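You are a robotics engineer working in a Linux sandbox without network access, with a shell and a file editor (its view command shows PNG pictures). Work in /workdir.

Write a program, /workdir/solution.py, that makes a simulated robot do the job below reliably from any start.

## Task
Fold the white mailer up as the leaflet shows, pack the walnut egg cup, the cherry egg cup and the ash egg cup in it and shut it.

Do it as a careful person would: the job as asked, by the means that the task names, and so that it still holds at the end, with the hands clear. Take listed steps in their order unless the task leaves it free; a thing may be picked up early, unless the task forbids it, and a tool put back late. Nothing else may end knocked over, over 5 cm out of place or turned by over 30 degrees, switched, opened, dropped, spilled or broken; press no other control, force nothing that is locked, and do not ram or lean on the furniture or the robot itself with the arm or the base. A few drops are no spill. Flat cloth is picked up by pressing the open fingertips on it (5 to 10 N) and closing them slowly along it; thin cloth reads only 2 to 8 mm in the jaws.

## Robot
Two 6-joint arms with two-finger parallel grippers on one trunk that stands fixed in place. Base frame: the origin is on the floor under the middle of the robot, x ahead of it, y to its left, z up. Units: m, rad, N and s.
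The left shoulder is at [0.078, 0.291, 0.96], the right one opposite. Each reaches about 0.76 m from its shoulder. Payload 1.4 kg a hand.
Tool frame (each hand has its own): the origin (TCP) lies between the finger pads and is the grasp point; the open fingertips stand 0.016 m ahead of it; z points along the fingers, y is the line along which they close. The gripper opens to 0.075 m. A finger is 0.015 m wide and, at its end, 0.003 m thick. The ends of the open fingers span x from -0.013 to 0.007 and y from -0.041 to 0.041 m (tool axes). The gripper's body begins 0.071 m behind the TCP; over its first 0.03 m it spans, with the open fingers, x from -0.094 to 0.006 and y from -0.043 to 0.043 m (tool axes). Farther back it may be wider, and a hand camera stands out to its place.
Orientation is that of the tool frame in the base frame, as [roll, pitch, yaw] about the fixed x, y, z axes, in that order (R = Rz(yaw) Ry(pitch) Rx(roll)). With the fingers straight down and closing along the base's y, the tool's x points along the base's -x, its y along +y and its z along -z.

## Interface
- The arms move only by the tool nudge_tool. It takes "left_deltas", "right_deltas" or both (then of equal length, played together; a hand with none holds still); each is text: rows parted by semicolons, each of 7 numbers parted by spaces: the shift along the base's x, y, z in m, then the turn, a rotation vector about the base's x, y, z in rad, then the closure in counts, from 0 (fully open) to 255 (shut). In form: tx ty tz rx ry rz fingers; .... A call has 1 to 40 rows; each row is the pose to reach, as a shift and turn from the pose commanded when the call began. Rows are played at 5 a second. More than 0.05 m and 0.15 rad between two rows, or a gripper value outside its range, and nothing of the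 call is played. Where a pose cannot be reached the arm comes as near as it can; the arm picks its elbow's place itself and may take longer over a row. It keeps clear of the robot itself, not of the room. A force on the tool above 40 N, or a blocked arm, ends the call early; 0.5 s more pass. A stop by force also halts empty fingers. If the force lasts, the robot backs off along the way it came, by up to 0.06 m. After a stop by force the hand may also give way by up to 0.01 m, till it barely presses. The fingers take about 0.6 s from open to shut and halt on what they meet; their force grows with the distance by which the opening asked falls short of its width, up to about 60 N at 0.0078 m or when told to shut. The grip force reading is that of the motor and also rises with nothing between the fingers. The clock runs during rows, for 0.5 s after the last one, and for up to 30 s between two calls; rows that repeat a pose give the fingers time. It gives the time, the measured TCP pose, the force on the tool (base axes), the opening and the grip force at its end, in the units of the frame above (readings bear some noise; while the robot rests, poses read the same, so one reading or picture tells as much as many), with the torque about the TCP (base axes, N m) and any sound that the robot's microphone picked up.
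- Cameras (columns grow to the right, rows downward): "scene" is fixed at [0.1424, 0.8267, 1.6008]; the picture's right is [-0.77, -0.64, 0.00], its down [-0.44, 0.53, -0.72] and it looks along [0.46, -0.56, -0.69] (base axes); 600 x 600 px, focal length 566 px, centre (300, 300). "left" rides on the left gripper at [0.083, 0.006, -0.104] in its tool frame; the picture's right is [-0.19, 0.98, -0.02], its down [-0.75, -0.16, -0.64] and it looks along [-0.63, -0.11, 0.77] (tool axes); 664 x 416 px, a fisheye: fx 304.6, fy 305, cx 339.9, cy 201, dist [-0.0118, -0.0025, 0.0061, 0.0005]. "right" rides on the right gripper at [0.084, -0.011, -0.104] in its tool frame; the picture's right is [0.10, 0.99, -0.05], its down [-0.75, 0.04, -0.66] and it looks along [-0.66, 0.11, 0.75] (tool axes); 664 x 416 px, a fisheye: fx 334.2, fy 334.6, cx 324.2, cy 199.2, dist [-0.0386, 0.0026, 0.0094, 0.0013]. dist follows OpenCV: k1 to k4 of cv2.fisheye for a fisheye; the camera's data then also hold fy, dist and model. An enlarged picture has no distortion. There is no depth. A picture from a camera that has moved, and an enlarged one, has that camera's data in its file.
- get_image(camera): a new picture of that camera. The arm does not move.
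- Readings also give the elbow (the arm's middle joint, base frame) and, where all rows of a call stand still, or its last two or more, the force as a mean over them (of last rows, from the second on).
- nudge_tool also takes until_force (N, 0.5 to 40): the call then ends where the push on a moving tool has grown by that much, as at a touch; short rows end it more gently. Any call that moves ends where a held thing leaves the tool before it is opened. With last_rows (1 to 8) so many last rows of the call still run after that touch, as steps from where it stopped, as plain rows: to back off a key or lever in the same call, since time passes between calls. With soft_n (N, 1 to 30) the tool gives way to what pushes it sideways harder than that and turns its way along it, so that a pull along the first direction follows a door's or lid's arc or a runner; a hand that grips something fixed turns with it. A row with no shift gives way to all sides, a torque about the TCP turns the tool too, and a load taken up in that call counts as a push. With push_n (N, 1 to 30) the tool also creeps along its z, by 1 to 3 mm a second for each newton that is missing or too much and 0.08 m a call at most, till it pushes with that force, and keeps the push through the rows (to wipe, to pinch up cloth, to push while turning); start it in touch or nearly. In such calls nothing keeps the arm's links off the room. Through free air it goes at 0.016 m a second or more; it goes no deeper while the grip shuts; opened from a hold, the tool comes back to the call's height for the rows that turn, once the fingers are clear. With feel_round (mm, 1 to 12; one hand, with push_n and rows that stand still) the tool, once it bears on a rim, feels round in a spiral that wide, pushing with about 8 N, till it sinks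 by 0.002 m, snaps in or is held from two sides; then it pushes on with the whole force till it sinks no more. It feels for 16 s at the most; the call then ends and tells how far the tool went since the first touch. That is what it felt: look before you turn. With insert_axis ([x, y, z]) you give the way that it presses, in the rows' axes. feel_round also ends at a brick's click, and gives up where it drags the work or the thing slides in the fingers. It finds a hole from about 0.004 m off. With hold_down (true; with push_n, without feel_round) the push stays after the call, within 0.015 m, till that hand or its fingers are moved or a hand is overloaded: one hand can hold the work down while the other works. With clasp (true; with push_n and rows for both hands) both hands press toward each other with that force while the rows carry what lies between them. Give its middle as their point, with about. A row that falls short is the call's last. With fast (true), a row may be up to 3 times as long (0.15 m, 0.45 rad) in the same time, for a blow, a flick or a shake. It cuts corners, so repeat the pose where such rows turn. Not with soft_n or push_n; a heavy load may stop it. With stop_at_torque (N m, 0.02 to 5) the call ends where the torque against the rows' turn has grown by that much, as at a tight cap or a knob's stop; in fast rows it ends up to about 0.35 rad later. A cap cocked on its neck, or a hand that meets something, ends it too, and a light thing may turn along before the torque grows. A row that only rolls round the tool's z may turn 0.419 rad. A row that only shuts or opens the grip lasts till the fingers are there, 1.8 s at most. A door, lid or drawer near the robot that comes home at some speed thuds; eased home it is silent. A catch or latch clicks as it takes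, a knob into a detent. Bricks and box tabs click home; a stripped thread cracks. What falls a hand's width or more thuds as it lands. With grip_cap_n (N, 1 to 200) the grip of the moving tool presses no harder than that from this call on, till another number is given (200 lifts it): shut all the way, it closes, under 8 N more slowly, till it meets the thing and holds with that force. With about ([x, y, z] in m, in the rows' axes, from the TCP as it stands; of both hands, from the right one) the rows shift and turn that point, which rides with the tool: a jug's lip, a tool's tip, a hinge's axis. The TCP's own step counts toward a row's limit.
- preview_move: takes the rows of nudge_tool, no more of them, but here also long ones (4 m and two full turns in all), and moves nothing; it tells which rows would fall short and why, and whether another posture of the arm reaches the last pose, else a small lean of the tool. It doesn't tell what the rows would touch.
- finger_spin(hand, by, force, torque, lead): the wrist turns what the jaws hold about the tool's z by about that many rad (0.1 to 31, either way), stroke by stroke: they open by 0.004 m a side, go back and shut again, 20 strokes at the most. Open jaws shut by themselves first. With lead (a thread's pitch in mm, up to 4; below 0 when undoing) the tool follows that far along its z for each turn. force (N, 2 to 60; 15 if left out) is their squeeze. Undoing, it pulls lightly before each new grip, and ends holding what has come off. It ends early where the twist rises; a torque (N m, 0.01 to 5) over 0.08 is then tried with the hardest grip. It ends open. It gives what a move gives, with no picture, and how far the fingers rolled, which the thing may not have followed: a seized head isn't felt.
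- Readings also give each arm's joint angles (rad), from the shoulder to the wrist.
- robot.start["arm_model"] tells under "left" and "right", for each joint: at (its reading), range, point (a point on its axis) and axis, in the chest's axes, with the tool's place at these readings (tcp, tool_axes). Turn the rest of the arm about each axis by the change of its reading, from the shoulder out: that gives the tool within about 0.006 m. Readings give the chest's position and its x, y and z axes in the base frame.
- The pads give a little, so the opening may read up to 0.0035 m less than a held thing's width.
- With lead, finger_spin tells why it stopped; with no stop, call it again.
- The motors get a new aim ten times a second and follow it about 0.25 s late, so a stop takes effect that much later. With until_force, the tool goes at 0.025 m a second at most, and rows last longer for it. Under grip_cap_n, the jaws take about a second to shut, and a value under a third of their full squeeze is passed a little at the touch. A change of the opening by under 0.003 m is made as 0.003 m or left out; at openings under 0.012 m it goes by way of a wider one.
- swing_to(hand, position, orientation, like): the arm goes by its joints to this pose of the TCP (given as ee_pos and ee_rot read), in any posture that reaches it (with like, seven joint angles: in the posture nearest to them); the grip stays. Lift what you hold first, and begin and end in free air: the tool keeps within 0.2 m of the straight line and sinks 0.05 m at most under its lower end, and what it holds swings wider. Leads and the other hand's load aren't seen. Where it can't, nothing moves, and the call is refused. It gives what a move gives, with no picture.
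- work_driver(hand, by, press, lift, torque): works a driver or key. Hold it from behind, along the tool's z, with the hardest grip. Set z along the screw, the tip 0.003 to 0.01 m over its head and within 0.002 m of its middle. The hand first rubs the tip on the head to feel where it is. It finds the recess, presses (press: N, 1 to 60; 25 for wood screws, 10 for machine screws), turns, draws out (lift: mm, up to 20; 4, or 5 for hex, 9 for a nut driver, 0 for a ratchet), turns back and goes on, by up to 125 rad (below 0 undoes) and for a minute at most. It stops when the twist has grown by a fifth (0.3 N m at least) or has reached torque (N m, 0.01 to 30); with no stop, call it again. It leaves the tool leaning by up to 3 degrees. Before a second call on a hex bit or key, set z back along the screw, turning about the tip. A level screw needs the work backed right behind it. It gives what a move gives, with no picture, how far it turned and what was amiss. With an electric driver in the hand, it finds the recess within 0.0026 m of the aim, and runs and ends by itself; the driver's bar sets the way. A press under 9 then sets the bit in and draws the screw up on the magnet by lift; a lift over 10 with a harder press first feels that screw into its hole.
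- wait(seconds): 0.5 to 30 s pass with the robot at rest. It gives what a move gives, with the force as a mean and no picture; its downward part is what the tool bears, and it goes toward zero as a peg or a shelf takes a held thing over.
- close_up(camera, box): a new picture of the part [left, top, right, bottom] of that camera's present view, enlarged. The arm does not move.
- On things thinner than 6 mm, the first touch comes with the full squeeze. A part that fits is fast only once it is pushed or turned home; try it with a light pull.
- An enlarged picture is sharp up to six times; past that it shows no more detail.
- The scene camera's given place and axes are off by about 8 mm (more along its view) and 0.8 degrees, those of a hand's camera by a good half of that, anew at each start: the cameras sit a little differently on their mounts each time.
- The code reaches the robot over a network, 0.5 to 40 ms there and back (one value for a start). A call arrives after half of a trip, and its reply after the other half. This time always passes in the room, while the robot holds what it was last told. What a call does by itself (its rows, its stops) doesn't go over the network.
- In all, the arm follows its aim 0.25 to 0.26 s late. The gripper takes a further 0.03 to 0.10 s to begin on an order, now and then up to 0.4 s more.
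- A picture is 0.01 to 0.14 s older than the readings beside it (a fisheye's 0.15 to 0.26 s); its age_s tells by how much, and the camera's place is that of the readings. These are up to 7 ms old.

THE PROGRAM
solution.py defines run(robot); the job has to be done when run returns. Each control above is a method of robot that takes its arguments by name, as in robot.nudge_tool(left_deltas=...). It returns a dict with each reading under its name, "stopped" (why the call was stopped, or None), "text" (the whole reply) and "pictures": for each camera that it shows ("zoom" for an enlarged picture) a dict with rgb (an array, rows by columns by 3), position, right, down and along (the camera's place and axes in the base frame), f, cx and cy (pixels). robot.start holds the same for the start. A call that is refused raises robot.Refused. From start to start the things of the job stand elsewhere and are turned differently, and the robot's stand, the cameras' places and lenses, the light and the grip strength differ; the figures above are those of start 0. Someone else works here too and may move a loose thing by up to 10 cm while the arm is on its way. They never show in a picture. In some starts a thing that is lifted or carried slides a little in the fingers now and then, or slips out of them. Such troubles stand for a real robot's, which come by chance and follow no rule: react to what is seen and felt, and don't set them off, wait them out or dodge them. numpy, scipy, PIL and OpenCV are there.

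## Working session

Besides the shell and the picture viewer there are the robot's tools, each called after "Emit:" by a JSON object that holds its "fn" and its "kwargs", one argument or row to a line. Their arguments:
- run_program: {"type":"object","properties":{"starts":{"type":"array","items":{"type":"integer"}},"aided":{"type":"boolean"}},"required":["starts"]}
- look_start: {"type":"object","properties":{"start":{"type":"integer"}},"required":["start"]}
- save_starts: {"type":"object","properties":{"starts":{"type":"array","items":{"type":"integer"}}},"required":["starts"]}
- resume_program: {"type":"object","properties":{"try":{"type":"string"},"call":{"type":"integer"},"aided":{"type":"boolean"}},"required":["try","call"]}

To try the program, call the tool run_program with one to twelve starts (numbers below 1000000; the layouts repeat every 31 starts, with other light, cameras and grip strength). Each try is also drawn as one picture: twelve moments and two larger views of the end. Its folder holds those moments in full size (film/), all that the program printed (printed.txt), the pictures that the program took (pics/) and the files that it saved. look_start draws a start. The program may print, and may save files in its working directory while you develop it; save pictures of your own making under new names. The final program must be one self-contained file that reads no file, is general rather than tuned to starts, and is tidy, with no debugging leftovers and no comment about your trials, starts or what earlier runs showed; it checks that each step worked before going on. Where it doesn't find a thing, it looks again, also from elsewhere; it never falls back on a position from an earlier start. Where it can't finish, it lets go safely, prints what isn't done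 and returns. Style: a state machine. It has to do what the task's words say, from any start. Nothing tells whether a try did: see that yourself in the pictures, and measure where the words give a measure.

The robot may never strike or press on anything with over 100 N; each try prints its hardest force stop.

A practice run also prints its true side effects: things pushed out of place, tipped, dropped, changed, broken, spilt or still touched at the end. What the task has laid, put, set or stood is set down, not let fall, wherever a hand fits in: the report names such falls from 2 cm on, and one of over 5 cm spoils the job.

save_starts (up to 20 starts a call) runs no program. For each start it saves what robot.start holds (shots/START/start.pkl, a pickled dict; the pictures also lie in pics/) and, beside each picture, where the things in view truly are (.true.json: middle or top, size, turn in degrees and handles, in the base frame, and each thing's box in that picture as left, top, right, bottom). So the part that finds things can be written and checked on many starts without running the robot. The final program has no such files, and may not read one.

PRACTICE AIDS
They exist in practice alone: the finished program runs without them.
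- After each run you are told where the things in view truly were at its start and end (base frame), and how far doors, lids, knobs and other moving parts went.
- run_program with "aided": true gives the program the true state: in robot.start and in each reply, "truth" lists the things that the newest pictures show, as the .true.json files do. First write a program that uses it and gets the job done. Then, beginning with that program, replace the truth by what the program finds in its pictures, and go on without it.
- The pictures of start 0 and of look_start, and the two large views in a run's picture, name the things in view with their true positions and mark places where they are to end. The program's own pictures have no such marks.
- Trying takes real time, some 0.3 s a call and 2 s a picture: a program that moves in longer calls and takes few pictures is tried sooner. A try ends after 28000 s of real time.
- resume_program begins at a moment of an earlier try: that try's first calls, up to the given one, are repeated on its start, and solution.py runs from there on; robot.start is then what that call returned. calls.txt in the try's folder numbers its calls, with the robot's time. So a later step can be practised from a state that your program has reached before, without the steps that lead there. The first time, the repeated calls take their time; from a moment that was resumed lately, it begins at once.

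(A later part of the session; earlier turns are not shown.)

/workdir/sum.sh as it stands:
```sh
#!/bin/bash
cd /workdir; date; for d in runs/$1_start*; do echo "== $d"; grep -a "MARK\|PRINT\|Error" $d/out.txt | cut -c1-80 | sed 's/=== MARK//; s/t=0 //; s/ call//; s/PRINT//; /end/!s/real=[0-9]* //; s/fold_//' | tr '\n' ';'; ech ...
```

Emit:
{"fn": "run_program", "kwargs": {
  "starts": [62,63,65,68,70,71,74,75,76,73,64,66],
  "aided": true
}}

```text
start 62: the program ran to its end; ended at 15 s after 3 calls; force stops 0; side effects: none; picture: runs/073_start62/film.png
truly, at the start (base frame, m): white mailer middle [0.493, 0.183, 0.739], turned -94.0 degrees; walnut egg cup middle [0.516, -0.234, 0.76], turned 70.0 degrees; white mailer inside top [0.497, 0.183, 0.74], turned -94.0 degrees; cherry egg cup middle [0.426, -0.111, 0.76], turned -14.0 degrees; ash egg cup middle [0.579, -0.117, 0.76], turned -13.0 degrees; white mailer right front ear middle [0.4, 0.076, 0.739], turned to -0.0 degrees (shut 90.0, open 0.0); white mailer front wall middle [0.408, 0.19, 0.739], turned to 0.0 degrees (shut 90.0, open 0.0); white mailer right outer wall middle [0.484, 0.066, 0.739], turned to 0.0 degrees (shut 90.0, open 0.0); white mailer right inner wall middle [0.48, 0.008, 0.739], turned to 0.0 degrees (shut 90.0, open 0.0); white mailer right wall top middle [0.482, 0.036, 0.739], turned to 0.0 degrees (shut 90.0, open 0.0); white mailer left front ear middle [0.417, 0.303, 0.739], turned to -0.0 degrees (shut 90.0, open 0.0); white mailer right back ear middle [0.568, 0.063, 0.739], turned to 0.0 degrees (shut 90.0, open 0.0); white mailer left outer wall middle [0.501, 0.301, 0.739], turned to 0.0 degrees (shut 90.0, open 0.0); white mailer back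 wall middle [0.578, 0.177, 0.739], turned to -0.0 degrees (shut 90.0, open 0.0); white mailer left wall top middle [0.504, 0.33, 0.739], turned to 0.0 degrees (shut 90.0, open 0.0); white mailer left inner wall middle [0.506, 0.359, 0.739], turned to 0.0 degrees (shut 90.0, open 0.0)
truly, at the end (base frame, m): white mailer middle [0.493, 0.183, 0.739], turned -94.0 degrees; walnut egg cup middle [0.516, -0.234, 0.76], turned 70.0 degrees; white mailer inside top [0.497, 0.183, 0.74], turned -94.0 degrees; cherry egg cup middle [0.426, -0.111, 0.76], turned -14.0 degrees; ash egg cup middle [0.579, -0.117, 0.76], turned -13.0 degrees; white mailer left front ear middle [0.417, 0.303, 0.739], turned to -0.0 degrees (shut 90.0, open 0.0); white mailer left inner wall middle [0.506, 0.359, 0.739], turned to 0.0 degrees (shut 90.0, open 0.0); white mailer left wall top middle [0.504, 0.33, 0.739], turned to 0.0 degrees (shut 90.0, open 0.0)
truly, parts that move: white mailer right front ear turns from 90 (shut) to 0 (open) degrees: -0 at the start, -0 to -0 on the way, -0 at the end; white mailer front wall turns from 90 (shut) to 0 (open) degrees: 0 at the start, 0 to 0 on the way, 0 at the end; white mailer right outer wall turns from 90 (shut) to 0 (open) degrees: 0 at the start, 0 to 0 on the way, 0 at the end; white mailer right inner wall turns from 90 (shut) to 0 (open) degrees: 0 at the start, 0 to 0 on the way, 0 at the end; white mailer right wall top turns from 90 (shut) to 0 (open) degrees: 0 at the start, 0 to 0 on the way, 0 at the end; white mailer left front ear turns from 90 (shut) to 0 (open) degrees: -0 at the start, -0 to -0 on the way, -0 at the end; white mailer right back ear turns from 90 (shut) to 0 (open) degrees: 0 at the start, 0 to 0 on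 the way, 0 at the end; white mailer left outer wall turns from 90 (shut) to 0 (open) degrees: 0 at the start, 0 to 0 on the way, 0 at the end

start 63: the program ran to its end; ended at 1281 s after 412 calls; force stops 0; side effects: none; picture: runs/073_start63/film.png
truly, at the start (base frame, m): white mailer middle [0.458, 0.217, 0.738], turned -82.0 degrees; walnut egg cup middle [0.382, 0.006, 0.76], turned -131.0 degrees; white mailer inside top [0.462, 0.217, 0.739], turned -82.0 degrees; cherry egg cup middle [0.588, 0.013, 0.76], turned -72.0 degrees; ash egg cup middle [0.42, -0.103, 0.76], turned -130.0 degrees; white mailer front wall middle [0.374, 0.205, 0.738], turned to 0.0 degrees (shut 90.0, open 0.0); white mailer left front ear middle [0.359, 0.318, 0.738], turned to -0.0 degrees (shut 90.0, open 0.0); white mailer right front ear middle [0.391, 0.092, 0.738], turned to -0.0 degrees (shut 90.0, open 0.0); white mailer left outer wall middle [0.442, 0.334, 0.738], turned to 0.0 degrees (shut 90.0, open 0.0); white mailer right inner wall middle [0.483, 0.042, 0.738], turned to 0.0 degrees (shut 90.0, open 0.0); white mailer left wall top middle [0.438, 0.363, 0.738], turned to 0.0 degrees (shut 90.0, open 0.0); white mailer right wall top middle [0.479, 0.071, 0.738], turned to 0.0 degrees (shut 90.0, open 0.0); white mailer left inner wall middle [0.434, 0.391, 0.738], turned to 0.0 degrees (shut 90.0, open 0.0); white mailer right outer wall middle [0.475, 0.1, 0.738], turned to 0.0 degrees (shut 90.0, open 0.0); white mailer back wall middle [0.543, 0.229, 0.738], turned to -0.0 degrees (shut 90.0, open 0.0); white mailer left back ear middle [0.526, 0.342, 0.738], turned to 0.0 degrees (shut 90.0, open 0.0)
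truly, at the end (base frame, m): 
truly, parts that move: white mailer front wall turns from 90 (shut) to 0 (open) degrees: 0 at the start, 0 to 144 on the way, 89.1 at the end; white mailer left front ear turns from 90 (shut) to 0 (open) degrees: -0 at the start, -13 to 155.6 on the way, 89.5 at the end; white mailer right front ear turns from 90 (shut) to 0 (open) degrees: -0 at the start, -13 to 152.4 on the way, 89.5 at the end; white mailer left outer wall turns from 90 (shut) to 0 (open) degrees: 0 at the start, 0 to 90.5 on the way, 89.5 at the end; white mailer right inner wall turns from 90 (shut) to 0 (open) degrees: 0 at the start, 0 to 95.9 on the way, 91.5 at the end; white mailer left wall top turns from 90 (shut) to 0 (open) degrees: 0 at the start, -0.1 to 102.9 on the way, 88.7 at the end; white mailer right wall top turns from 90 (shut) to 0 (open) degrees: 0 at the start, -0.1 to 102.9 on the way, 87.7 at the end; white mailer left inner wall turns from 90 (shut) to 0 (open) degrees: 0 at the start, 0 to 105.8 on the way, 90.5 at the end

start 65: the program ran to its end; ended at 1493 s after 465 calls; force stops 0; side effects: none; picture: runs/073_start65/film.png
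truly, at the start (base frame, m): white mailer middle [0.397, 0.156, 0.747], turned -75.0 degrees; walnut egg cup middle [0.571, -0.083, 0.766], turned 124.0 degrees; white mailer inside top [0.401, 0.157, 0.748], turned -75.0 degrees; cherry egg cup middle [0.485, -0.192, 0.766], turned -112.0 degrees; ash egg cup middle [0.455, -0.127, 0.766], turned -109.0 degrees; white mailer front wall middle [0.315, 0.135, 0.747], turned to 0.0 degrees (shut 90.0, open 0.0); white mailer left outer wall middle [0.368, 0.271, 0.747], turned to 0.0 degrees (shut 90.0, open 0.0); white mailer left front ear middle [0.287, 0.246, 0.747], turned to -0.0 degrees (shut 90.0, open 0.0); white mailer back wall middle [0.48, 0.178, 0.747], turned to -0.0 degrees (shut 90.0, open 0.0); white mailer left wall top middle [0.36, 0.299, 0.747], turned to 0.0 degrees (shut 90.0, open 0.0); white mailer right front ear middle [0.345, 0.025, 0.747], turned to -0.0 degrees (shut 90.0, open 0.0); white mailer right outer wall middle [0.427, 0.042, 0.747], turned to 0.0 degrees (shut 90.0, open 0.0); white mailer left back ear middle [0.45, 0.288, 0.747], turned to 0.0 degrees (shut 90.0, open 0.0); white mailer left inner wall middle [0.353, 0.327, 0.747], turned to 0.0 degrees (shut 90.0, open 0.0); white mailer right wall top middle [0.435, 0.014, 0.747], turned to 0.0 degrees (shut 90.0, open 0.0); white mailer right inner wall middle [0.442, -0.014, 0.747], turned to 0.0 degrees (shut 90.0, open 0.0)
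truly, at the end (base frame, m): white mailer middle [0.441, 0.038, 0.747], turned -62.0 degrees; walnut egg cup middle [0.408, 0.073, 0.768], turned -112.0 degrees; white mailer inside top [0.445, 0.04, 0.748], turned -62.0 degrees; cherry egg cup middle [0.455, 0.041, 0.768], turned -82.0 degrees; mailer leaflet middle [0.568, 0.667, 0.879], turned -79.0 degrees
truly, parts that move: white mailer front wall turns from 90 (shut) to 0 (open) degrees: 0 at the start, 0 to 149.9 on the way, 89.1 at the end; white mailer left outer wall turns from 90 (shut) to 0 (open) degrees: 0 at the start, 0 to 90.5 on the way, 89.5 at the end; white mailer left front ear turns from 90 (shut) to 0 (open) degrees: -0 at the start, -27.7 to 153 on the way, 89.5 at the end; white mailer back wall turns from 90 (shut) to 0 (open) degrees: -0 at the start, -0 to 91.8 on the way, 91.4 at the end; white mailer left wall top turns from 90 (shut) to 0 (open) degrees: 0 at the start, 0 to 102.9 on the way, 88.5 at the end; white mailer right front ear turns from 90 (shut) to 0 (open) degrees: -0 at the start, -27.7 to 151.1 on the way, 89.5 at the end; white mailer right outer wall turns from 90 (shut) to 0 (open) degrees: 0 at the start, 0 to 90.5 on the way, 89.5 at the end; white mailer left back ear turns from 90 (shut) to 0 (open) degrees: 0 at the start, 0 to 156.2 on the way, 89.5 at the end

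start 68: the program ran to its end; ended at 1400 s after 461 calls; force stops 0; side effects: none; picture: runs/073_start68/film.png
truly, at the start (base frame, m): white mailer middle [0.419, 0.201, 0.733], turned -73.0 degrees; walnut egg cup middle [0.352, -0.091, 0.754], turned -35.0 degrees; white mailer inside top [0.423, 0.202, 0.734], turned -73.0 degrees; cherry egg cup middle [0.502, -0.1, 0.754], turned -165.0 degrees; ash egg cup middle [0.396, -0.042, 0.754], turned -10.0 degrees; white mailer front wall middle [0.338, 0.176, 0.733], turned to 0.0 degrees (shut 90.0, open 0.0); white mailer left front ear middle [0.305, 0.286, 0.733], turned to -0.0 degrees (shut 90.0, open 0.0); white mailer right front ear middle [0.372, 0.067, 0.733], turned to -0.0 degrees (shut 90.0, open 0.0); white mailer left outer wall middle [0.384, 0.314, 0.733], turned to 0.0 degrees (shut 90.0, open 0.0); white mailer right outer wall middle [0.453, 0.088, 0.733], turned to 0.0 degrees (shut 90.0, open 0.0); white mailer back wall middle [0.501, 0.226, 0.733], turned to -0.0 degrees (shut 90.0, open 0.0); white mailer left wall top middle [0.376, 0.342, 0.733], turned to 0.0 degrees (shut 90.0, open 0.0); white mailer right wall top middle [0.462, 0.06, 0.733], turned to 0.0 degrees (shut 90.0, open 0.0); white mailer left inner wall middle [0.367, 0.37, 0.733], turned to 0.0 degrees (shut 90.0, open 0.0); white mailer left back ear middle [0.466, 0.335, 0.733], turned to 0.0 degrees (shut 90.0, open 0.0); white mailer right inner wall middle [0.47, 0.033, 0.733], turned to 0.0 degrees (shut 90.0, open 0.0)
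truly, at the end (base frame, m): white mailer middle [0.446, 0.191, 0.733], turned -90.0 degrees; walnut egg cup middle [0.391, -0.395, 0.754], turned -49.0 degrees; white mailer inside top [0.45, 0.191, 0.734], turned -90.0 degrees; cherry egg cup middle [0.476, -0.396, 0.754], turned -165.0 degrees; ash egg cup middle [0.563, -0.396, 0.754], turned -9.0 degrees; white mailer left inner wall middle [0.446, 0.367, 0.735], turned to 1.1 degrees (shut 90.0, open 0.0); white mailer left wall top middle [0.446, 0.338, 0.733], turned to 1.2 degrees (shut 90.0, open 0.0); white mailer left front ear middle [0.412, 0.279, 0.759], turned to 90.9 degrees (shut 90.0, open 0.0); white mailer left outer wall middle [0.446, 0.309, 0.733], turned to 0.6 degrees (shut 90.0, open 0.0); white mailer left back ear middle [0.485, 0.28, 0.763], turned to 88.4 degrees (shut 90.0, open 0.0); white mailer left lid wing middle [0.549, 0.294, 0.835], turned to 1.0 degrees (shut 90.0, open 0.0)
truly, parts that move: white mailer front wall turns from 90 (shut) to 0 (open) degrees: 0 at the start, 0 to 145.3 on the way, 87.5 at the end; white mailer left front ear turns from 90 (shut) to 0 (open) degrees: -0 at the start, -17.6 to 153.7 on the way, 90.9 at the end; white mailer right front ear turns from 90 (shut) to 0 (open) degrees: -0 at the start, -17.6 to 152.9 on the way, 91 at the end; white mailer left outer wall turns from 90 (shut) to 0 (open) degrees: 0 at the start, 0 to 9.1 on the way, 0.6 at the end; white mailer right outer wall turns from 90 (shut) to 0 (open) degrees: 0 at the start, 0 to 90.5 on the way, 58.2 at the end; white mailer back wall turns from 90 (shut) to 0 (open) degrees: -0 at the start, -0.5 to 91.8 on the way, 83.9 at the end; white mailer left wall top turns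 from 90 (shut) to 0 (open) degrees: 0 at the start, -0.1 to 2.6 on the way, 1.2 at the end; white mailer right wall top turns from 90 (shut) to 0 (open) degrees: 0 at the start, -0.1 to 102.8 on the way, 50.6 at the end

start 70: the program ran to its end; ended at 1392 s after 432 calls; force stops 0; side effects: none; picture: runs/073_start70/film.png
truly, at the start (base frame, m): white mailer middle [0.437, 0.277, 0.736], turned -80.0 degrees; walnut egg cup middle [0.537, -0.179, 0.755], turned -176.0 degrees; white mailer inside top [0.441, 0.278, 0.737], turned -80.0 degrees; cherry egg cup middle [0.594, -0.099, 0.755], turned -92.0 degrees; ash egg cup middle [0.485, 0.005, 0.755], turned 149.0 degrees; white mailer front wall middle [0.353, 0.263, 0.736], turned to 0.0 degrees (shut 90.0, open 0.0); white mailer left front ear middle [0.335, 0.375, 0.736], turned to -0.0 degrees (shut 90.0, open 0.0); white mailer right front ear middle [0.373, 0.15, 0.736], turned to -0.0 degrees (shut 90.0, open 0.0); white mailer left outer wall middle [0.417, 0.393, 0.736], turned to 0.0 degrees (shut 90.0, open 0.0); white mailer right outer wall middle [0.457, 0.161, 0.736], turned to 0.0 degrees (shut 90.0, open 0.0); white mailer left wall top middle [0.412, 0.422, 0.736], turned to 0.0 degrees (shut 90.0, open 0.0); white mailer right wall top middle [0.462, 0.132, 0.736], turned to 0.0 degrees (shut 90.0, open 0.0); white mailer back wall middle [0.521, 0.291, 0.736], turned to -0.0 degrees (shut 90.0, open 0.0); white mailer left inner wall middle [0.408, 0.451, 0.736], turned to 0.0 degrees (shut 90.0, open 0.0); white mailer right inner wall middle [0.466, 0.103, 0.736], turned to 0.0 degrees (shut 90.0, open 0.0); white mailer left back ear middle [0.501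, 0.404, 0.736], turned to 0.0 degrees (shut 90.0, open 0.0)
truly, at the end (base frame, m): 
truly, parts that move: white mailer front wall turns from 90 (shut) to 0 (open) degrees: 0 at the start, 0 to 149.7 on the way, 89.1 at the end; white mailer left front ear turns from 90 (shut) to 0 (open) degrees: -0 at the start, -27.7 to 155.3 on the way, 89.5 at the end; white mailer right front ear turns from 90 (shut) to 0 (open) degrees: -0 at the start, -27.7 to 150 on the way, 89.5 at the end; white mailer left outer wall turns from 90 (shut) to 0 (open) degrees: 0 at the start, 0 to 90.5 on the way, 89.5 at the end; white mailer right outer wall turns from 90 (shut) to 0 (open) degrees: 0 at the start, 0 to 90.5 on the way, 89.5 at the end; white mailer left wall top turns from 90 (shut) to 0 (open) degrees: 0 at the start, 0 to 103.3 on the way, 88.7 at the end; white mailer right wall top turns from 90 (shut) to 0 (open) degrees: 0 at the start, -0.1 to 100.5 on the way, 87.5 at the end; white mailer back wall turns from 90 (shut) to 0 (open) degrees: -0 at the start, -0 to 91.8 on the way, 91.4 at the end

start 71: the program ran to its end; ended at 1490 s after 456 calls; force stops 0; side effects: none; picture: runs/073_start71/film.png
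truly, at the start (base frame, m): white mailer middle [0.45, 0.171, 0.734], turned -96.0 degrees; walnut egg cup middle [0.563, -0.093, 0.754], turned -137.0 degrees; white mailer inside top [0.454, 0.171, 0.735], turned -96.0 degrees; cherry egg cup middle [0.412, -0.247, 0.754], turned -173.0 degrees; ash egg cup middle [0.432, -0.107, 0.754], turned 146.0 degrees; white mailer front wall middle [0.366, 0.18, 0.734], turned to 0.0 degrees (shut 90.0, open 0.0); white mailer right front ear middle [0.355, 0.067, 0.734], turned to -0.0 degrees (shut 90.0, open 0.0); white mailer right outer wall middle [0.438, 0.054, 0.734], turned to 0.0 degrees (shut 90.0, open 0.0); white mailer left front ear middle [0.379, 0.294, 0.734], turned to -0.0 degrees (shut 90.0, open 0.0); white mailer right wall top middle [0.435, 0.025, 0.734], turned to 0.0 degrees (shut 90.0, open 0.0); white mailer left outer wall middle [0.463, 0.288, 0.734], turned to 0.0 degrees (shut 90.0, open 0.0); white mailer right inner wall middle [0.431, -0.004, 0.734], turned to 0.0 degrees (shut 90.0, open 0.0); white mailer back wall middle [0.536, 0.162, 0.734], turned to -0.0 degrees (shut 90.0, open 0.0); white mailer left wall top middle [0.466, 0.318, 0.734], turned to 0.0 degrees (shut 90.0, open 0.0); white mailer right back ear middle [0.522, 0.049, 0.734], turned to 0.0 degrees (shut 90.0, open 0.0); white mailer left inner wall middle [0.469, 0.346, 0.734], turned to 0.0 degrees (shut 90.0, open 0.0)
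truly, at the end (base frame, m): white mailer middle [0.461, 0.041, 0.734], turned -63.0 degrees; walnut egg cup middle [0.475, -0.005, 0.756], turned -40.0 degrees; white mailer inside top [0.464, 0.043, 0.735], turned -63.0 degrees; cherry egg cup middle [0.427, 0.081, 0.756], turned -77.0 degrees; ash egg cup middle [0.47, 0.048, 0.756], turned 158.0 degrees
truly, parts that move: white mailer front wall turns from 90 (shut) to 0 (open) degrees: 0 at the start, 0 to 149.6 on the way, 89.1 at the end; white mailer right front ear turns from 90 (shut) to 0 (open) degrees: -0 at the start, -27.7 to 151.1 on the way, 89.5 at the end; white mailer right outer wall turns from 90 (shut) to 0 (open) degrees: 0 at the start, 0 to 90.5 on the way, 89.5 at the end; white mailer left front ear turns from 90 (shut) to 0 (open) degrees: -0 at the start, -27.7 to 152.6 on the way, 89.5 at the end; white mailer right wall top turns from 90 (shut) to 0 (open) degrees: 0 at the start, 0 to 100.4 on the way, 87.6 at the end; white mailer left outer wall turns from 90 (shut) to 0 (open) degrees: 0 at the start, 0 to 90.5 on the way, 89.5 at the end; white mailer right inner wall turns from 90 (shut) to 0 (open) degrees: 0 at the start, 0 to 105.1 on the way, 91.6 at the end; white mailer back wall turns from 90 (shut) to 0 (open) degrees: -0 at the start, -0.6 to 91.8 on the way, 91.4 at the end

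start 74: the program ran to its end; ended at 1557 s after 477 calls; force stops 0; side effects: none; picture: runs/073_start74/film.png
truly, at the start (base frame, m): white mailer middle [0.441, 0.21, 0.731], turned -93.0 degrees; walnut egg cup middle [0.607, 0.022, 0.75], turned 84.0 degrees; white mailer inside top [0.445, 0.21, 0.732], turned -93.0 degrees; cherry egg cup middle [0.579, -0.083, 0.75], turned 55.0 degrees; ash egg cup middle [0.526, -0.112, 0.75], turned 124.0 degrees; white mailer front wall middle [0.356, 0.215, 0.731], turned to 0.0 degrees (shut 90.0, open 0.0); white mailer left front ear middle [0.363, 0.329, 0.731], turned to -0.0 degrees (shut 90.0, open 0.0); white mailer right front ear middle [0.351, 0.101, 0.731], turned to -0.0 degrees (shut 90.0, open 0.0); white mailer left outer wall middle [0.447, 0.328, 0.731], turned to 0.0 degrees (shut 90.0, open 0.0); white mailer right outer wall middle [0.434, 0.092, 0.731], turned to 0.0 degrees (shut 90.0, open 0.0); white mailer left wall top middle [0.449, 0.357, 0.731], turned to 0.0 degrees (shut 90.0, open 0.0); white mailer right wall top middle [0.433, 0.063, 0.731], turned to 0.0 degrees (shut 90.0, open 0.0); white mailer back wall middle [0.526, 0.205, 0.731], turned to -0.0 degrees (shut 90.0, open 0.0); white mailer left inner wall middle [0.45, 0.386, 0.731], turned to 0.0 degrees (shut 90.0, open 0.0); white mailer right inner wall middle [0.431, 0.034, 0.731], turned to 0.0 degrees (shut 90.0, open 0.0); white mailer left back ear middle [0.531, 0.319, 0.731], turned to 0.0 degrees (shut 90.0, open 0.0)
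truly, at the end (base frame, m): white mailer middle [0.473, 0.036, 0.731], turned -62.0 degrees; walnut egg cup middle [0.482, 0.042, 0.752], turned 23.0 degrees; white mailer inside top [0.476, 0.037, 0.732], turned -62.0 degrees; cherry egg cup middle [0.587, -0.404, 0.75], turned 56.0 degrees; ash egg cup middle [0.502, -0.404, 0.75], turned 123.0 degrees
truly, parts that move: white mailer front wall turns from 90 (shut) to 0 (open) degrees: 0 at the start, 0 to 144.5 on the way, 90.3 at the end; white mailer left front ear turns from 90 (shut) to 0 (open) degrees: -0 at the start, -14 to 152.1 on the way, 89.5 at the end; white mailer right front ear turns from 90 (shut) to 0 (open) degrees: -0 at the start, -14 to 152.7 on the way, 89.5 at the end; white mailer left outer wall turns from 90 (shut) to 0 (open) degrees: 0 at the start, 0 to 90.5 on the way, 89.5 at the end; white mailer right outer wall turns from 90 (shut) to 0 (open) degrees: 0 at the start, 0 to 90.5 on the way, 89.5 at the end; white mailer left wall top turns from 90 (shut) to 0 (open) degrees: 0 at the start, 0 to 103.3 on the way, 86.9 at the end; white mailer right wall top turns from 90 (shut) to 0 (open) degrees: 0 at the start, 0 to 103.1 on the way, 87.4 at the end; white mailer back wall turns from 90 (shut) to 0 (open) degrees: -0 at the start, -0.6 to 91.8 on the way, 89.3 at the end

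start 75: the program ran to its end; ended at 2088 s after 621 calls; force stops 0; side effects: order box flap is still touched; picture: runs/073_start75/film.png
truly, at the start (base frame, m): white mailer middle [0.41, 0.018, 0.746], turned -72.0 degrees; walnut egg cup middle [0.436, -0.306, 0.768], turned -77.0 degrees; white mailer inside top [0.414, 0.019, 0.747], turned -72.0 degrees; cherry egg cup middle [0.31, -0.228, 0.768], turned -109.0 degrees; ash egg cup middle [0.39, -0.217, 0.768], turned -77.0 degrees; white mailer front wall middle [0.329, -0.008, 0.746], turned to 0.0 degrees (shut 90.0, open 0.0); white mailer left front ear middle [0.295, 0.101, 0.746], turned to -0.0 degrees (shut 90.0, open 0.0); white mailer left outer wall middle [0.374, 0.13, 0.746], turned to 0.0 degrees (shut 90.0, open 0.0); white mailer left wall top middle [0.365, 0.158, 0.746], turned to 0.0 degrees (shut 90.0, open 0.0); white mailer left inner wall middle [0.356, 0.186, 0.746], turned to 0.0 degrees (shut 90.0, open 0.0); white mailer right front ear middle [0.365, -0.116, 0.746], turned to -0.0 degrees (shut 90.0, open 0.0); white mailer right outer wall middle [0.446, -0.094, 0.746], turned to 0.0 degrees (shut 90.0, open 0.0); white mailer left back ear middle [0.455, 0.152, 0.746], turned to 0.0 degrees (shut 90.0, open 0.0); white mailer back wall middle [0.491, 0.044, 0.746], turned to -0.0 degrees (shut 90.0, open 0.0); white mailer right inner wall middle [0.464, -0.15, 0.746], turned to 0.0 degrees (shut 90.0, open 0.0); white mailer right wall top middle [0.455, -0.122, 0.746], turned to 0.0 degrees (shut 90.0, open 0.0)
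truly, at the end (base frame, m): white mailer middle [0.274, 0.679, 0.84], turned -130.0 degrees; white mailer tuck flap middle [0.224, 0.532, 0.91], turned to -13.3 degrees (shut 90.0, open 0.0); white mailer lid middle [0.278, 0.581, 0.875], turned to 35.7 degrees (shut 90.0, open 0.0); white mailer left front ear middle [0.264, 0.695, 0.936], turned to 89.5 degrees (shut 90.0, open 0.0); white mailer left outer wall middle [0.294, 0.685, 0.933], turned to 89.5 degrees (shut 90.0, open 0.0); white mailer front wall middle [0.214, 0.671, 0.862], turned to 90.5 degrees (shut 90.0, open 0.0); white mailer right lid wing middle [0.239, 0.567, 0.799], turned to 86.9 degrees (shut 90.0, open 0.0); white mailer right outer wall middle [0.243, 0.624, 0.769], turned to 89.5 degrees (shut 90.0, open 0.0)
truly, parts that move: white mailer front wall turns from 90 (shut) to 0 (open) degrees: 0 at the start, 0 to 161.5 on the way, 90.5 at the end; white mailer left front ear turns from 90 (shut) to 0 (open) degrees: -0 at the start, -73.5 to 149.9 on the way, 89.5 at the end; white mailer left outer wall turns from 90 (shut) to 0 (open) degrees: 0 at the start, 0 to 90.5 on the way, 89.5 at the end; white mailer left wall top turns from 90 (shut) to 0 (open) degrees: 0 at the start, 0 to 103.3 on the way, 88.2 at the end; white mailer left inner wall turns from 90 (shut) to 0 (open) degrees: 0 at the start, 0 to 108.7 on the way, 91 at the end; white mailer right front ear turns from 90 (shut) to 0 (open) degrees: -0 at the start, -73.5 to 152.6 on the way, 89.5 at the end; white mailer right outer wall turns from 90 (shut) to 0 (open) degrees: 0 at the start, 0 to 90.5 on the way, 89.5 at the end; white mailer left back ear turns from 90 (shut) to 0 (open) degrees: 0 at the start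, -2.2 to 153.5 on the way, 89.5 at the end

start 76: the program ran to its end; ended at 17 s after 3 calls; force stops 0; side effects: none; picture: runs/073_start76/film.png
truly, at the start (base frame, m): white mailer middle [0.503, 0.092, 0.746], turned 23.0 degrees; walnut egg cup middle [0.414, -0.221, 0.767], turned -2.0 degrees; white mailer inside top [0.501, 0.096, 0.747], turned 23.0 degrees; cherry egg cup middle [0.324, -0.208, 0.767], turned 126.0 degrees; ash egg cup middle [0.535, -0.13, 0.767], turned -59.0 degrees; white mailer left inner wall middle [0.341, 0.022, 0.746], turned to 0.0 degrees (shut 90.0, open 0.0); white mailer left front ear middle [0.431, -0.03, 0.746], turned to -0.0 degrees (shut 90.0, open 0.0); white mailer left wall top middle [0.367, 0.034, 0.746], turned to 0.0 degrees (shut 90.0, open 0.0); white mailer left back ear middle [0.365, 0.124, 0.746], turned to 0.0 degrees (shut 90.0, open 0.0); white mailer left outer wall middle [0.394, 0.045, 0.746], turned to -0.0 degrees (shut 90.0, open 0.0); white mailer left lid wing middle [0.341, 0.21, 0.746], turned to 0.0 degrees (shut 90.0, open 0.0); white mailer back wall middle [0.469, 0.171, 0.746], turned to -0.0 degrees (shut 90.0, open 0.0); white mailer lid middle [0.436, 0.248, 0.746], turned to -0.0 degrees (shut 90.0, open 0.0); white mailer front wall middle [0.536, 0.014, 0.746], turned to 0.0 degrees (shut 90.0, open 0.0); sander leaflet middle [0.69, -0.24, 0.877], turned 85.0 degrees; white mailer tuck flap middle [0.404, 0.323, 0.746], turned to -0.0 degrees (shut 90.0, open 0.0)
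truly, at the end (base frame, m): white mailer middle [0.503, 0.092, 0.746], turned 23.0 degrees; walnut egg cup middle [0.414, -0.221, 0.767], turned -2.0 degrees; white mailer inside top [0.501, 0.096, 0.747], turned 23.0 degrees; cherry egg cup middle [0.324, -0.208, 0.767], turned 126.0 degrees; ash egg cup middle [0.535, -0.13, 0.767], turned -59.0 degrees
truly, parts that move: white mailer left inner wall turns from 90 (shut) to 0 (open) degrees: 0 at the start, 0 to 0 on the way, 0 at the end; white mailer left front ear turns from 90 (shut) to 0 (open) degrees: -0 at the start, -0 to -0 on the way, -0 at the end; white mailer left wall top turns from 90 (shut) to 0 (open) degrees: 0 at the start, 0 to 0 on the way, 0 at the end; white mailer left back ear turns from 90 (shut) to 0 (open) degrees: 0 at the start, 0 to 0 on the way, 0 at the end; white mailer left outer wall turns from 90 (shut) to 0 (open) degrees: -0 at the start, -0 to -0 on the way, -0 at the end; white mailer left lid wing turns from 90 (shut) to 0 (open) degrees: 0 at the start, 0 to 0 on the way, 0 at the end; white mailer back wall turns from 90 (shut) to 0 (open) degrees: -0 at the start, -0 to -0 on the way, -0 at the end; white mailer lid turns from 90 (shut) to 0 (open) degrees: -0 at the start, -0 to -0 on the way, -0 at the end

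start 73: the program ran to its end; ended at 1629 s after 523 calls; force stops 0; side effects: none; picture: runs/073_start73/film.png
truly, at the start (base frame, m): white mailer middle [0.347, 0.213, 0.749], turned -86.0 degrees; walnut egg cup middle [0.376, -0.153, 0.77], turned 31.0 degrees; white mailer inside top [0.351, 0.213, 0.75], turned -86.0 degrees; cherry egg cup middle [0.428, -0.049, 0.77], turned 110.0 degrees; ash egg cup middle [0.502, -0.023, 0.77], turned -157.0 degrees; white mailer left outer wall middle [0.339, 0.33, 0.749], turned to 0.0 degrees (shut 90.0, open 0.0); white mailer left wall top middle [0.337, 0.36, 0.749], turned to 0.0 degrees (shut 90.0, open 0.0); white mailer left back ear middle [0.423, 0.332, 0.749], turned to 0.0 degrees (shut 90.0, open 0.0); white mailer back wall middle [0.432, 0.218, 0.749], turned to -0.0 degrees (shut 90.0, open 0.0); white mailer left front ear middle [0.255, 0.321, 0.749], turned to -0.0 degrees (shut 90.0, open 0.0); white mailer front wall middle [0.262, 0.207, 0.749], turned to 0.0 degrees (shut 90.0, open 0.0); white mailer left inner wall middle [0.335, 0.388, 0.749], turned to 0.0 degrees (shut 90.0, open 0.0); white mailer right outer wall middle [0.355, 0.095, 0.749], turned to 0.0 degrees (shut 90.0, open 0.0); white mailer left lid wing middle [0.512, 0.326, 0.749], turned to 0.0 degrees (shut 90.0, open 0.0); white mailer lid middle [0.516, 0.224, 0.749], turned to -0.0 degrees (shut 90.0, open 0.0); white mailer right back ear middle [0.438, 0.104, 0.749], turned to 0.0 degrees (shut 90.0, open 0.0)
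truly, at the end (base frame, m): white mailer middle [0.378, 0.037, 0.749], turned -61.0 degrees; walnut egg cup middle [0.349, 0.075, 0.772], turned 172.0 degrees; white mailer inside top [0.382, 0.039, 0.75], turned -61.0 degrees; cherry egg cup middle [0.382, 0.049, 0.772], turned 137.0 degrees; mailer leaflet middle [0.593, 0.636, 0.881], turned -73.0 degrees
truly, parts that move: white mailer left outer wall turns from 90 (shut) to 0 (open) degrees: 0 at the start, 0 to 90.5 on the way, 89.5 at the end; white mailer left wall top turns from 90 (shut) to 0 (open) degrees: 0 at the start, -0.1 to 103.2 on the way, 87.3 at the end; white mailer left back ear turns from 90 (shut) to 0 (open) degrees: 0 at the start, -3.8 to 154.3 on the way, 89.5 at the end; white mailer back wall turns from 90 (shut) to 0 (open) degrees: -0 at the start, -0.3 to 91.8 on the way, 91.3 at the end; white mailer left front ear turns from 90 (shut) to 0 (open) degrees: -0 at the start, -11.7 to 155.2 on the way, 89.5 at the end; white mailer front wall turns from 90 (shut) to 0 (open) degrees: 0 at the start, 0 to 143.4 on the way, 89.1 at the end; white mailer left inner wall turns from 90 (shut) to 0 (open) degrees: 0 at the start, 0 to 100.7 on the way, 91.9 at the end; white mailer right outer wall turns from 90 (shut) to 0 (open) degrees: 0 at the start, 0 to 90.5 on the way, 89.5 at the end

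start 64: the program ran to its end; ended at 1451 s after 453 calls; force stops 0; side effects: none; picture: runs/073_start64/film.png
truly, at the start (base frame, m): white mailer middle [0.482, 0.305, 0.734], turned -92.0 degrees; walnut egg cup middle [0.523, -0.072, 0.754], turned 33.0 degrees; white mailer inside top [0.486, 0.305, 0.735], turned -92.0 degrees; cherry egg cup middle [0.566, 0.049, 0.754], turned -73.0 degrees; ash egg cup middle [0.473, 0.02, 0.754], turned -178.0 degrees; white mailer right front ear middle [0.394, 0.194, 0.734], turned to -0.0 degrees (shut 90.0, open 0.0); white mailer front wall middle [0.397, 0.308, 0.734], turned to 0.0 degrees (shut 90.0, open 0.0); white mailer right outer wall middle [0.478, 0.187, 0.734], turned to -0.0 degrees (shut 90.0, open 0.0); white mailer right wall top middle [0.477, 0.158, 0.734], turned to 0.0 degrees (shut 90.0, open 0.0); white mailer right inner wall middle [0.476, 0.129, 0.734], turned to 0.0 degrees (shut 90.0, open 0.0); white mailer left front ear middle [0.401, 0.422, 0.734], turned to -0.0 degrees (shut 90.0, open 0.0); white mailer right back ear middle [0.562, 0.188, 0.734], turned to 0.0 degrees (shut 90.0, open 0.0); white mailer left outer wall middle [0.485, 0.423, 0.734], turned to -0.0 degrees (shut 90.0, open 0.0); white mailer back wall middle [0.567, 0.302, 0.734], turned to -0.0 degrees (shut 90.0, open 0.0); white mailer left wall top middle [0.486, 0.452, 0.734], turned to 0.0 degrees (shut 90.0, open 0.0); white mailer left inner wall middle [0.487, 0.481, 0.734], turned to 0.0 degrees (shut 90.0, open 0.0)
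truly, at the end (base frame, m): 
truly, parts that move: white mailer right front ear turns from 90 (shut) to 0 (open) degrees: -0 at the start, -13.9 to 144.7 on the way, 89.5 at the end; white mailer front wall turns from 90 (shut) to 0 (open) degrees: 0 at the start, 0 to 144.5 on the way, 89.1 at the end; white mailer right outer wall turns from 90 (shut) to 0 (open) degrees: -0 at the start, -0 to 90.5 on the way, 89.5 at the end; white mailer right wall top turns from 90 (shut) to 0 (open) degrees: 0 at the start, -0.1 to 100.2 on the way, 88.7 at the end; white mailer right inner wall turns from 90 (shut) to 0 (open) degrees: 0 at the start, 0 to 98.3 on the way, 90.5 at the end; white mailer left front ear turns from 90 (shut) to 0 (open) degrees: -0 at the start, -13.9 to 158.3 on the way, 89.5 at the end; white mailer right back ear turns from 90 (shut) to 0 (open) degrees: 0 at the start, -4.3 to 156.1 on the way, 89.5 at the end; white mailer left outer wall turns from 90 (shut) to 0 (open) degrees: -0 at the start, -0 to 90.5 on the way, 89.5 at the end

start 66: the program ran to its end; ended at 1427 s after 443 calls; force stops 0; side effects: none; picture: runs/073_start66/film.png
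truly, at the start (base frame, m): white mailer middle [0.479, 0.199, 0.744], turned -91.0 degrees; walnut egg cup middle [0.527, -0.274, 0.764], turned 81.0 degrees; white mailer inside top [0.483, 0.199, 0.745], turned -91.0 degrees; cherry egg cup middle [0.428, -0.192, 0.764], turned 154.0 degrees; ash egg cup middle [0.517, -0.15, 0.764], turned -175.0 degrees; white mailer right front ear middle [0.392, 0.087, 0.744], turned to -0.0 degrees (shut 90.0, open 0.0); white mailer front wall middle [0.394, 0.202, 0.744], turned to 0.0 degrees (shut 90.0, open 0.0); white mailer right outer wall middle [0.476, 0.081, 0.744], turned to -0.0 degrees (shut 90.0, open 0.0); white mailer right wall top middle [0.475, 0.052, 0.744], turned to 0.0 degrees (shut 90.0, open 0.0); white mailer right inner wall middle [0.475, 0.023, 0.744], turned to 0.0 degrees (shut 90.0, open 0.0); white mailer left front ear middle [0.398, 0.316, 0.744], turned to -0.0 degrees (shut 90.0, open 0.0); white mailer left outer wall middle [0.482, 0.317, 0.744], turned to -0.0 degrees (shut 90.0, open 0.0); white mailer right back ear middle [0.56, 0.083, 0.744], turned to 0.0 degrees (shut 90.0, open 0.0); white mailer back wall middle [0.565, 0.197, 0.744], turned to -0.0 degrees (shut 90.0, open 0.0); white mailer left wall top middle [0.483, 0.347, 0.744], turned to 0.0 degrees (shut 90.0, open 0.0); white mailer left inner wall middle [0.484, 0.375, 0.744], turned to 0.0 degrees (shut 90.0, open 0.0)
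truly, at the end (base frame, m): white mailer middle [0.439, 0.048, 0.744], turned -61.0 degrees; walnut egg cup middle [0.451, 0.055, 0.766], turned 91.0 degrees; white mailer inside top [0.443, 0.05, 0.745], turned -61.0 degrees; cherry egg cup middle [0.411, 0.09, 0.766], turned -100.0 degrees
truly, parts that move: white mailer right front ear turns from 90 (shut) to 0 (open) degrees: -0 at the start, -27.7 to 153.5 on the way, 89.5 at the end; white mailer front wall turns from 90 (shut) to 0 (open) degrees: 0 at the start, 0 to 149.7 on the way, 89.1 at the end; white mailer right outer wall turns from 90 (shut) to 0 (open) degrees: -0 at the start, -0 to 90.5 on the way, 89.5 at the end; white mailer right wall top turns from 90 (shut) to 0 (open) degrees: 0 at the start, 0 to 100.3 on the way, 88.3 at the end; white mailer right inner wall turns from 90 (shut) to 0 (open) degrees: 0 at the start, 0 to 109 on the way, 90.9 at the end; white mailer left front ear turns from 90 (shut) to 0 (open) degrees: -0 at the start, -27.7 to 154.1 on the way, 89.5 at the end; white mailer left outer wall turns from 90 (shut) to 0 (open) degrees: -0 at the start, -0 to 90.5 on the way, 89.5 at the end; white mailer right back ear turns from 90 (shut) to 0 (open) degrees: 0 at the start, -4.6 to 155.1 on the way, 89.5 at the end
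```

```bash
cd /workdir && ./sum.sh 073
```

```text
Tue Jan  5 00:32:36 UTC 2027
== runs/073_start62
 survey t=15 3; survey: the left hand finds no place to look from; survey: the left hand finds no place to look from; survey: the left hand finds no place to look from; survey: the left hand finds no place to look from; Not done: survey, clear cups, fold front, fold back, fold ears, fold walls; end 3;
== runs/073_start63
 survey t=16 3; clear_cups 32; front 63; back 98; ears 133; walls 191; wings 266; tuck 331; pack 342; shut 390; check_lid t=1266 408; leave 411; The mailer is folded, packed and shut.; end 412;
== runs/073_start64
 survey t=13 3; clear_cups 33; front 68; back 120; ears 152; walls 209; wings 295; tuck 368; pack 384; shut 430; check_lid t=1428 447; leave 451; The mailer is folded, packed and shut.; end 453;
== runs/073_start65
 survey t=17 3; clear_cups 34; clear_cups: no egg cup is in the jaws; front 78; back 110; ears 144; walls 203; wings 292; tuck 366; pack 385; shut 443; check_lid t=1478 461; leave 464; The mailer is folded, packed and shut.; end 465;
== runs/073_start66
 survey t=12 3; clear_cups 37; front 64; back 98; ears 127; walls 185; wings 289; tuck 359; pack 372; shut 423; check_lid t=1411 439; leave 442; The mailer is folded, packed and shut.; end 443;
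== runs/073_start68
 survey t=15 3; clear_cups 36; front 66; back 101; ears 133; walls 194; walls: the right arm can't reach; walls: the right arm can't reach; Not done: fold walls, fold wings, fold tuck, pack, shut, check lid, leave; end 461;
== runs/073_start70
 survey t=14 3; clear_cups 37; front 65; back 105; ears 136; walls 192; wings 280; tuck 346; pack 357; shut 409; check_lid t=1376 428; leave 431; The mailer is folded, packed and shut.; end 432;
== runs/073_start71
 survey t=16 3; clear_cups 37; front 66; front: the right hand was stopped; back 112; ears 148; walls 207; wings 286; tuck 372; pack 381; shut 433; check_lid t=1474 452; leave 455; The mailer is folded, packed and shut.; end 456;
== runs/073_start73
 survey t=12 3; survey: the left arm was stopped on its way; clear_cups 42; front 72; back 108; ears 141; walls 201; wings 272; tuck 349; pack 360; shut 415; wings 433; wings: no card is in the left jaws; tuck 474; pack 492; shut 492; check_lid t=1612 519; leave 522; The mailer is folded, packed and shut.; end 523;
== runs/073_start74
 survey t=14 3; clear_cups 35; front 69; back 94; ears 126; walls 185; wings 257; wings: the left arm can't reach; tuck 362; pack 371; pack: an egg cup is out of reach; pack: an egg cup is out of reach; pack: an egg cup is out of reach; pack: an egg cup is out of reach; pack: an egg cup is out of reach; pack: an egg cup is out of reach; pack: an egg cup is out of reach; pack: an egg cup is out of reach; pack: an egg cup is out of reach; pack: an egg cup is out of reach; pack: an egg cup is out of reach; pack: an egg cup is out of reach; pack: an egg cup is out of reach; Not done: pack, shut, check lid, leave; end 477;
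== runs/073_start75
 survey 4; clear_cups 35; front 63; back 101; ears 136; walls 198; wings 277; tuck 343; pack 354; pack: an egg cup isn't where it should be; shut 413; shut: the mailer doesn't look as it should; shut: there is no place for the next fold; wings 504; tuck 504; pack 521; shut 521; check_lid t=1856 549; wings 559; tuck 559; tuck: the mailer isn't to be seen where it was; tuck: the mailer doesn't look as it should; tuck: the mailer doesn't look as it should; tuck: the mailer doesn't look as it should; Not done: fold tuck, pack, shut, check lid, leave; end 621;
== runs/073_start76
 survey t=17 3; survey: the left hand finds no place to look from; survey: the left hand finds no place to look from; survey: the left hand finds no place to look from; survey: the left hand finds no place to look from; Not done: survey, clear cups, fold front, fold back, fold ears, fold walls; end 3;
```

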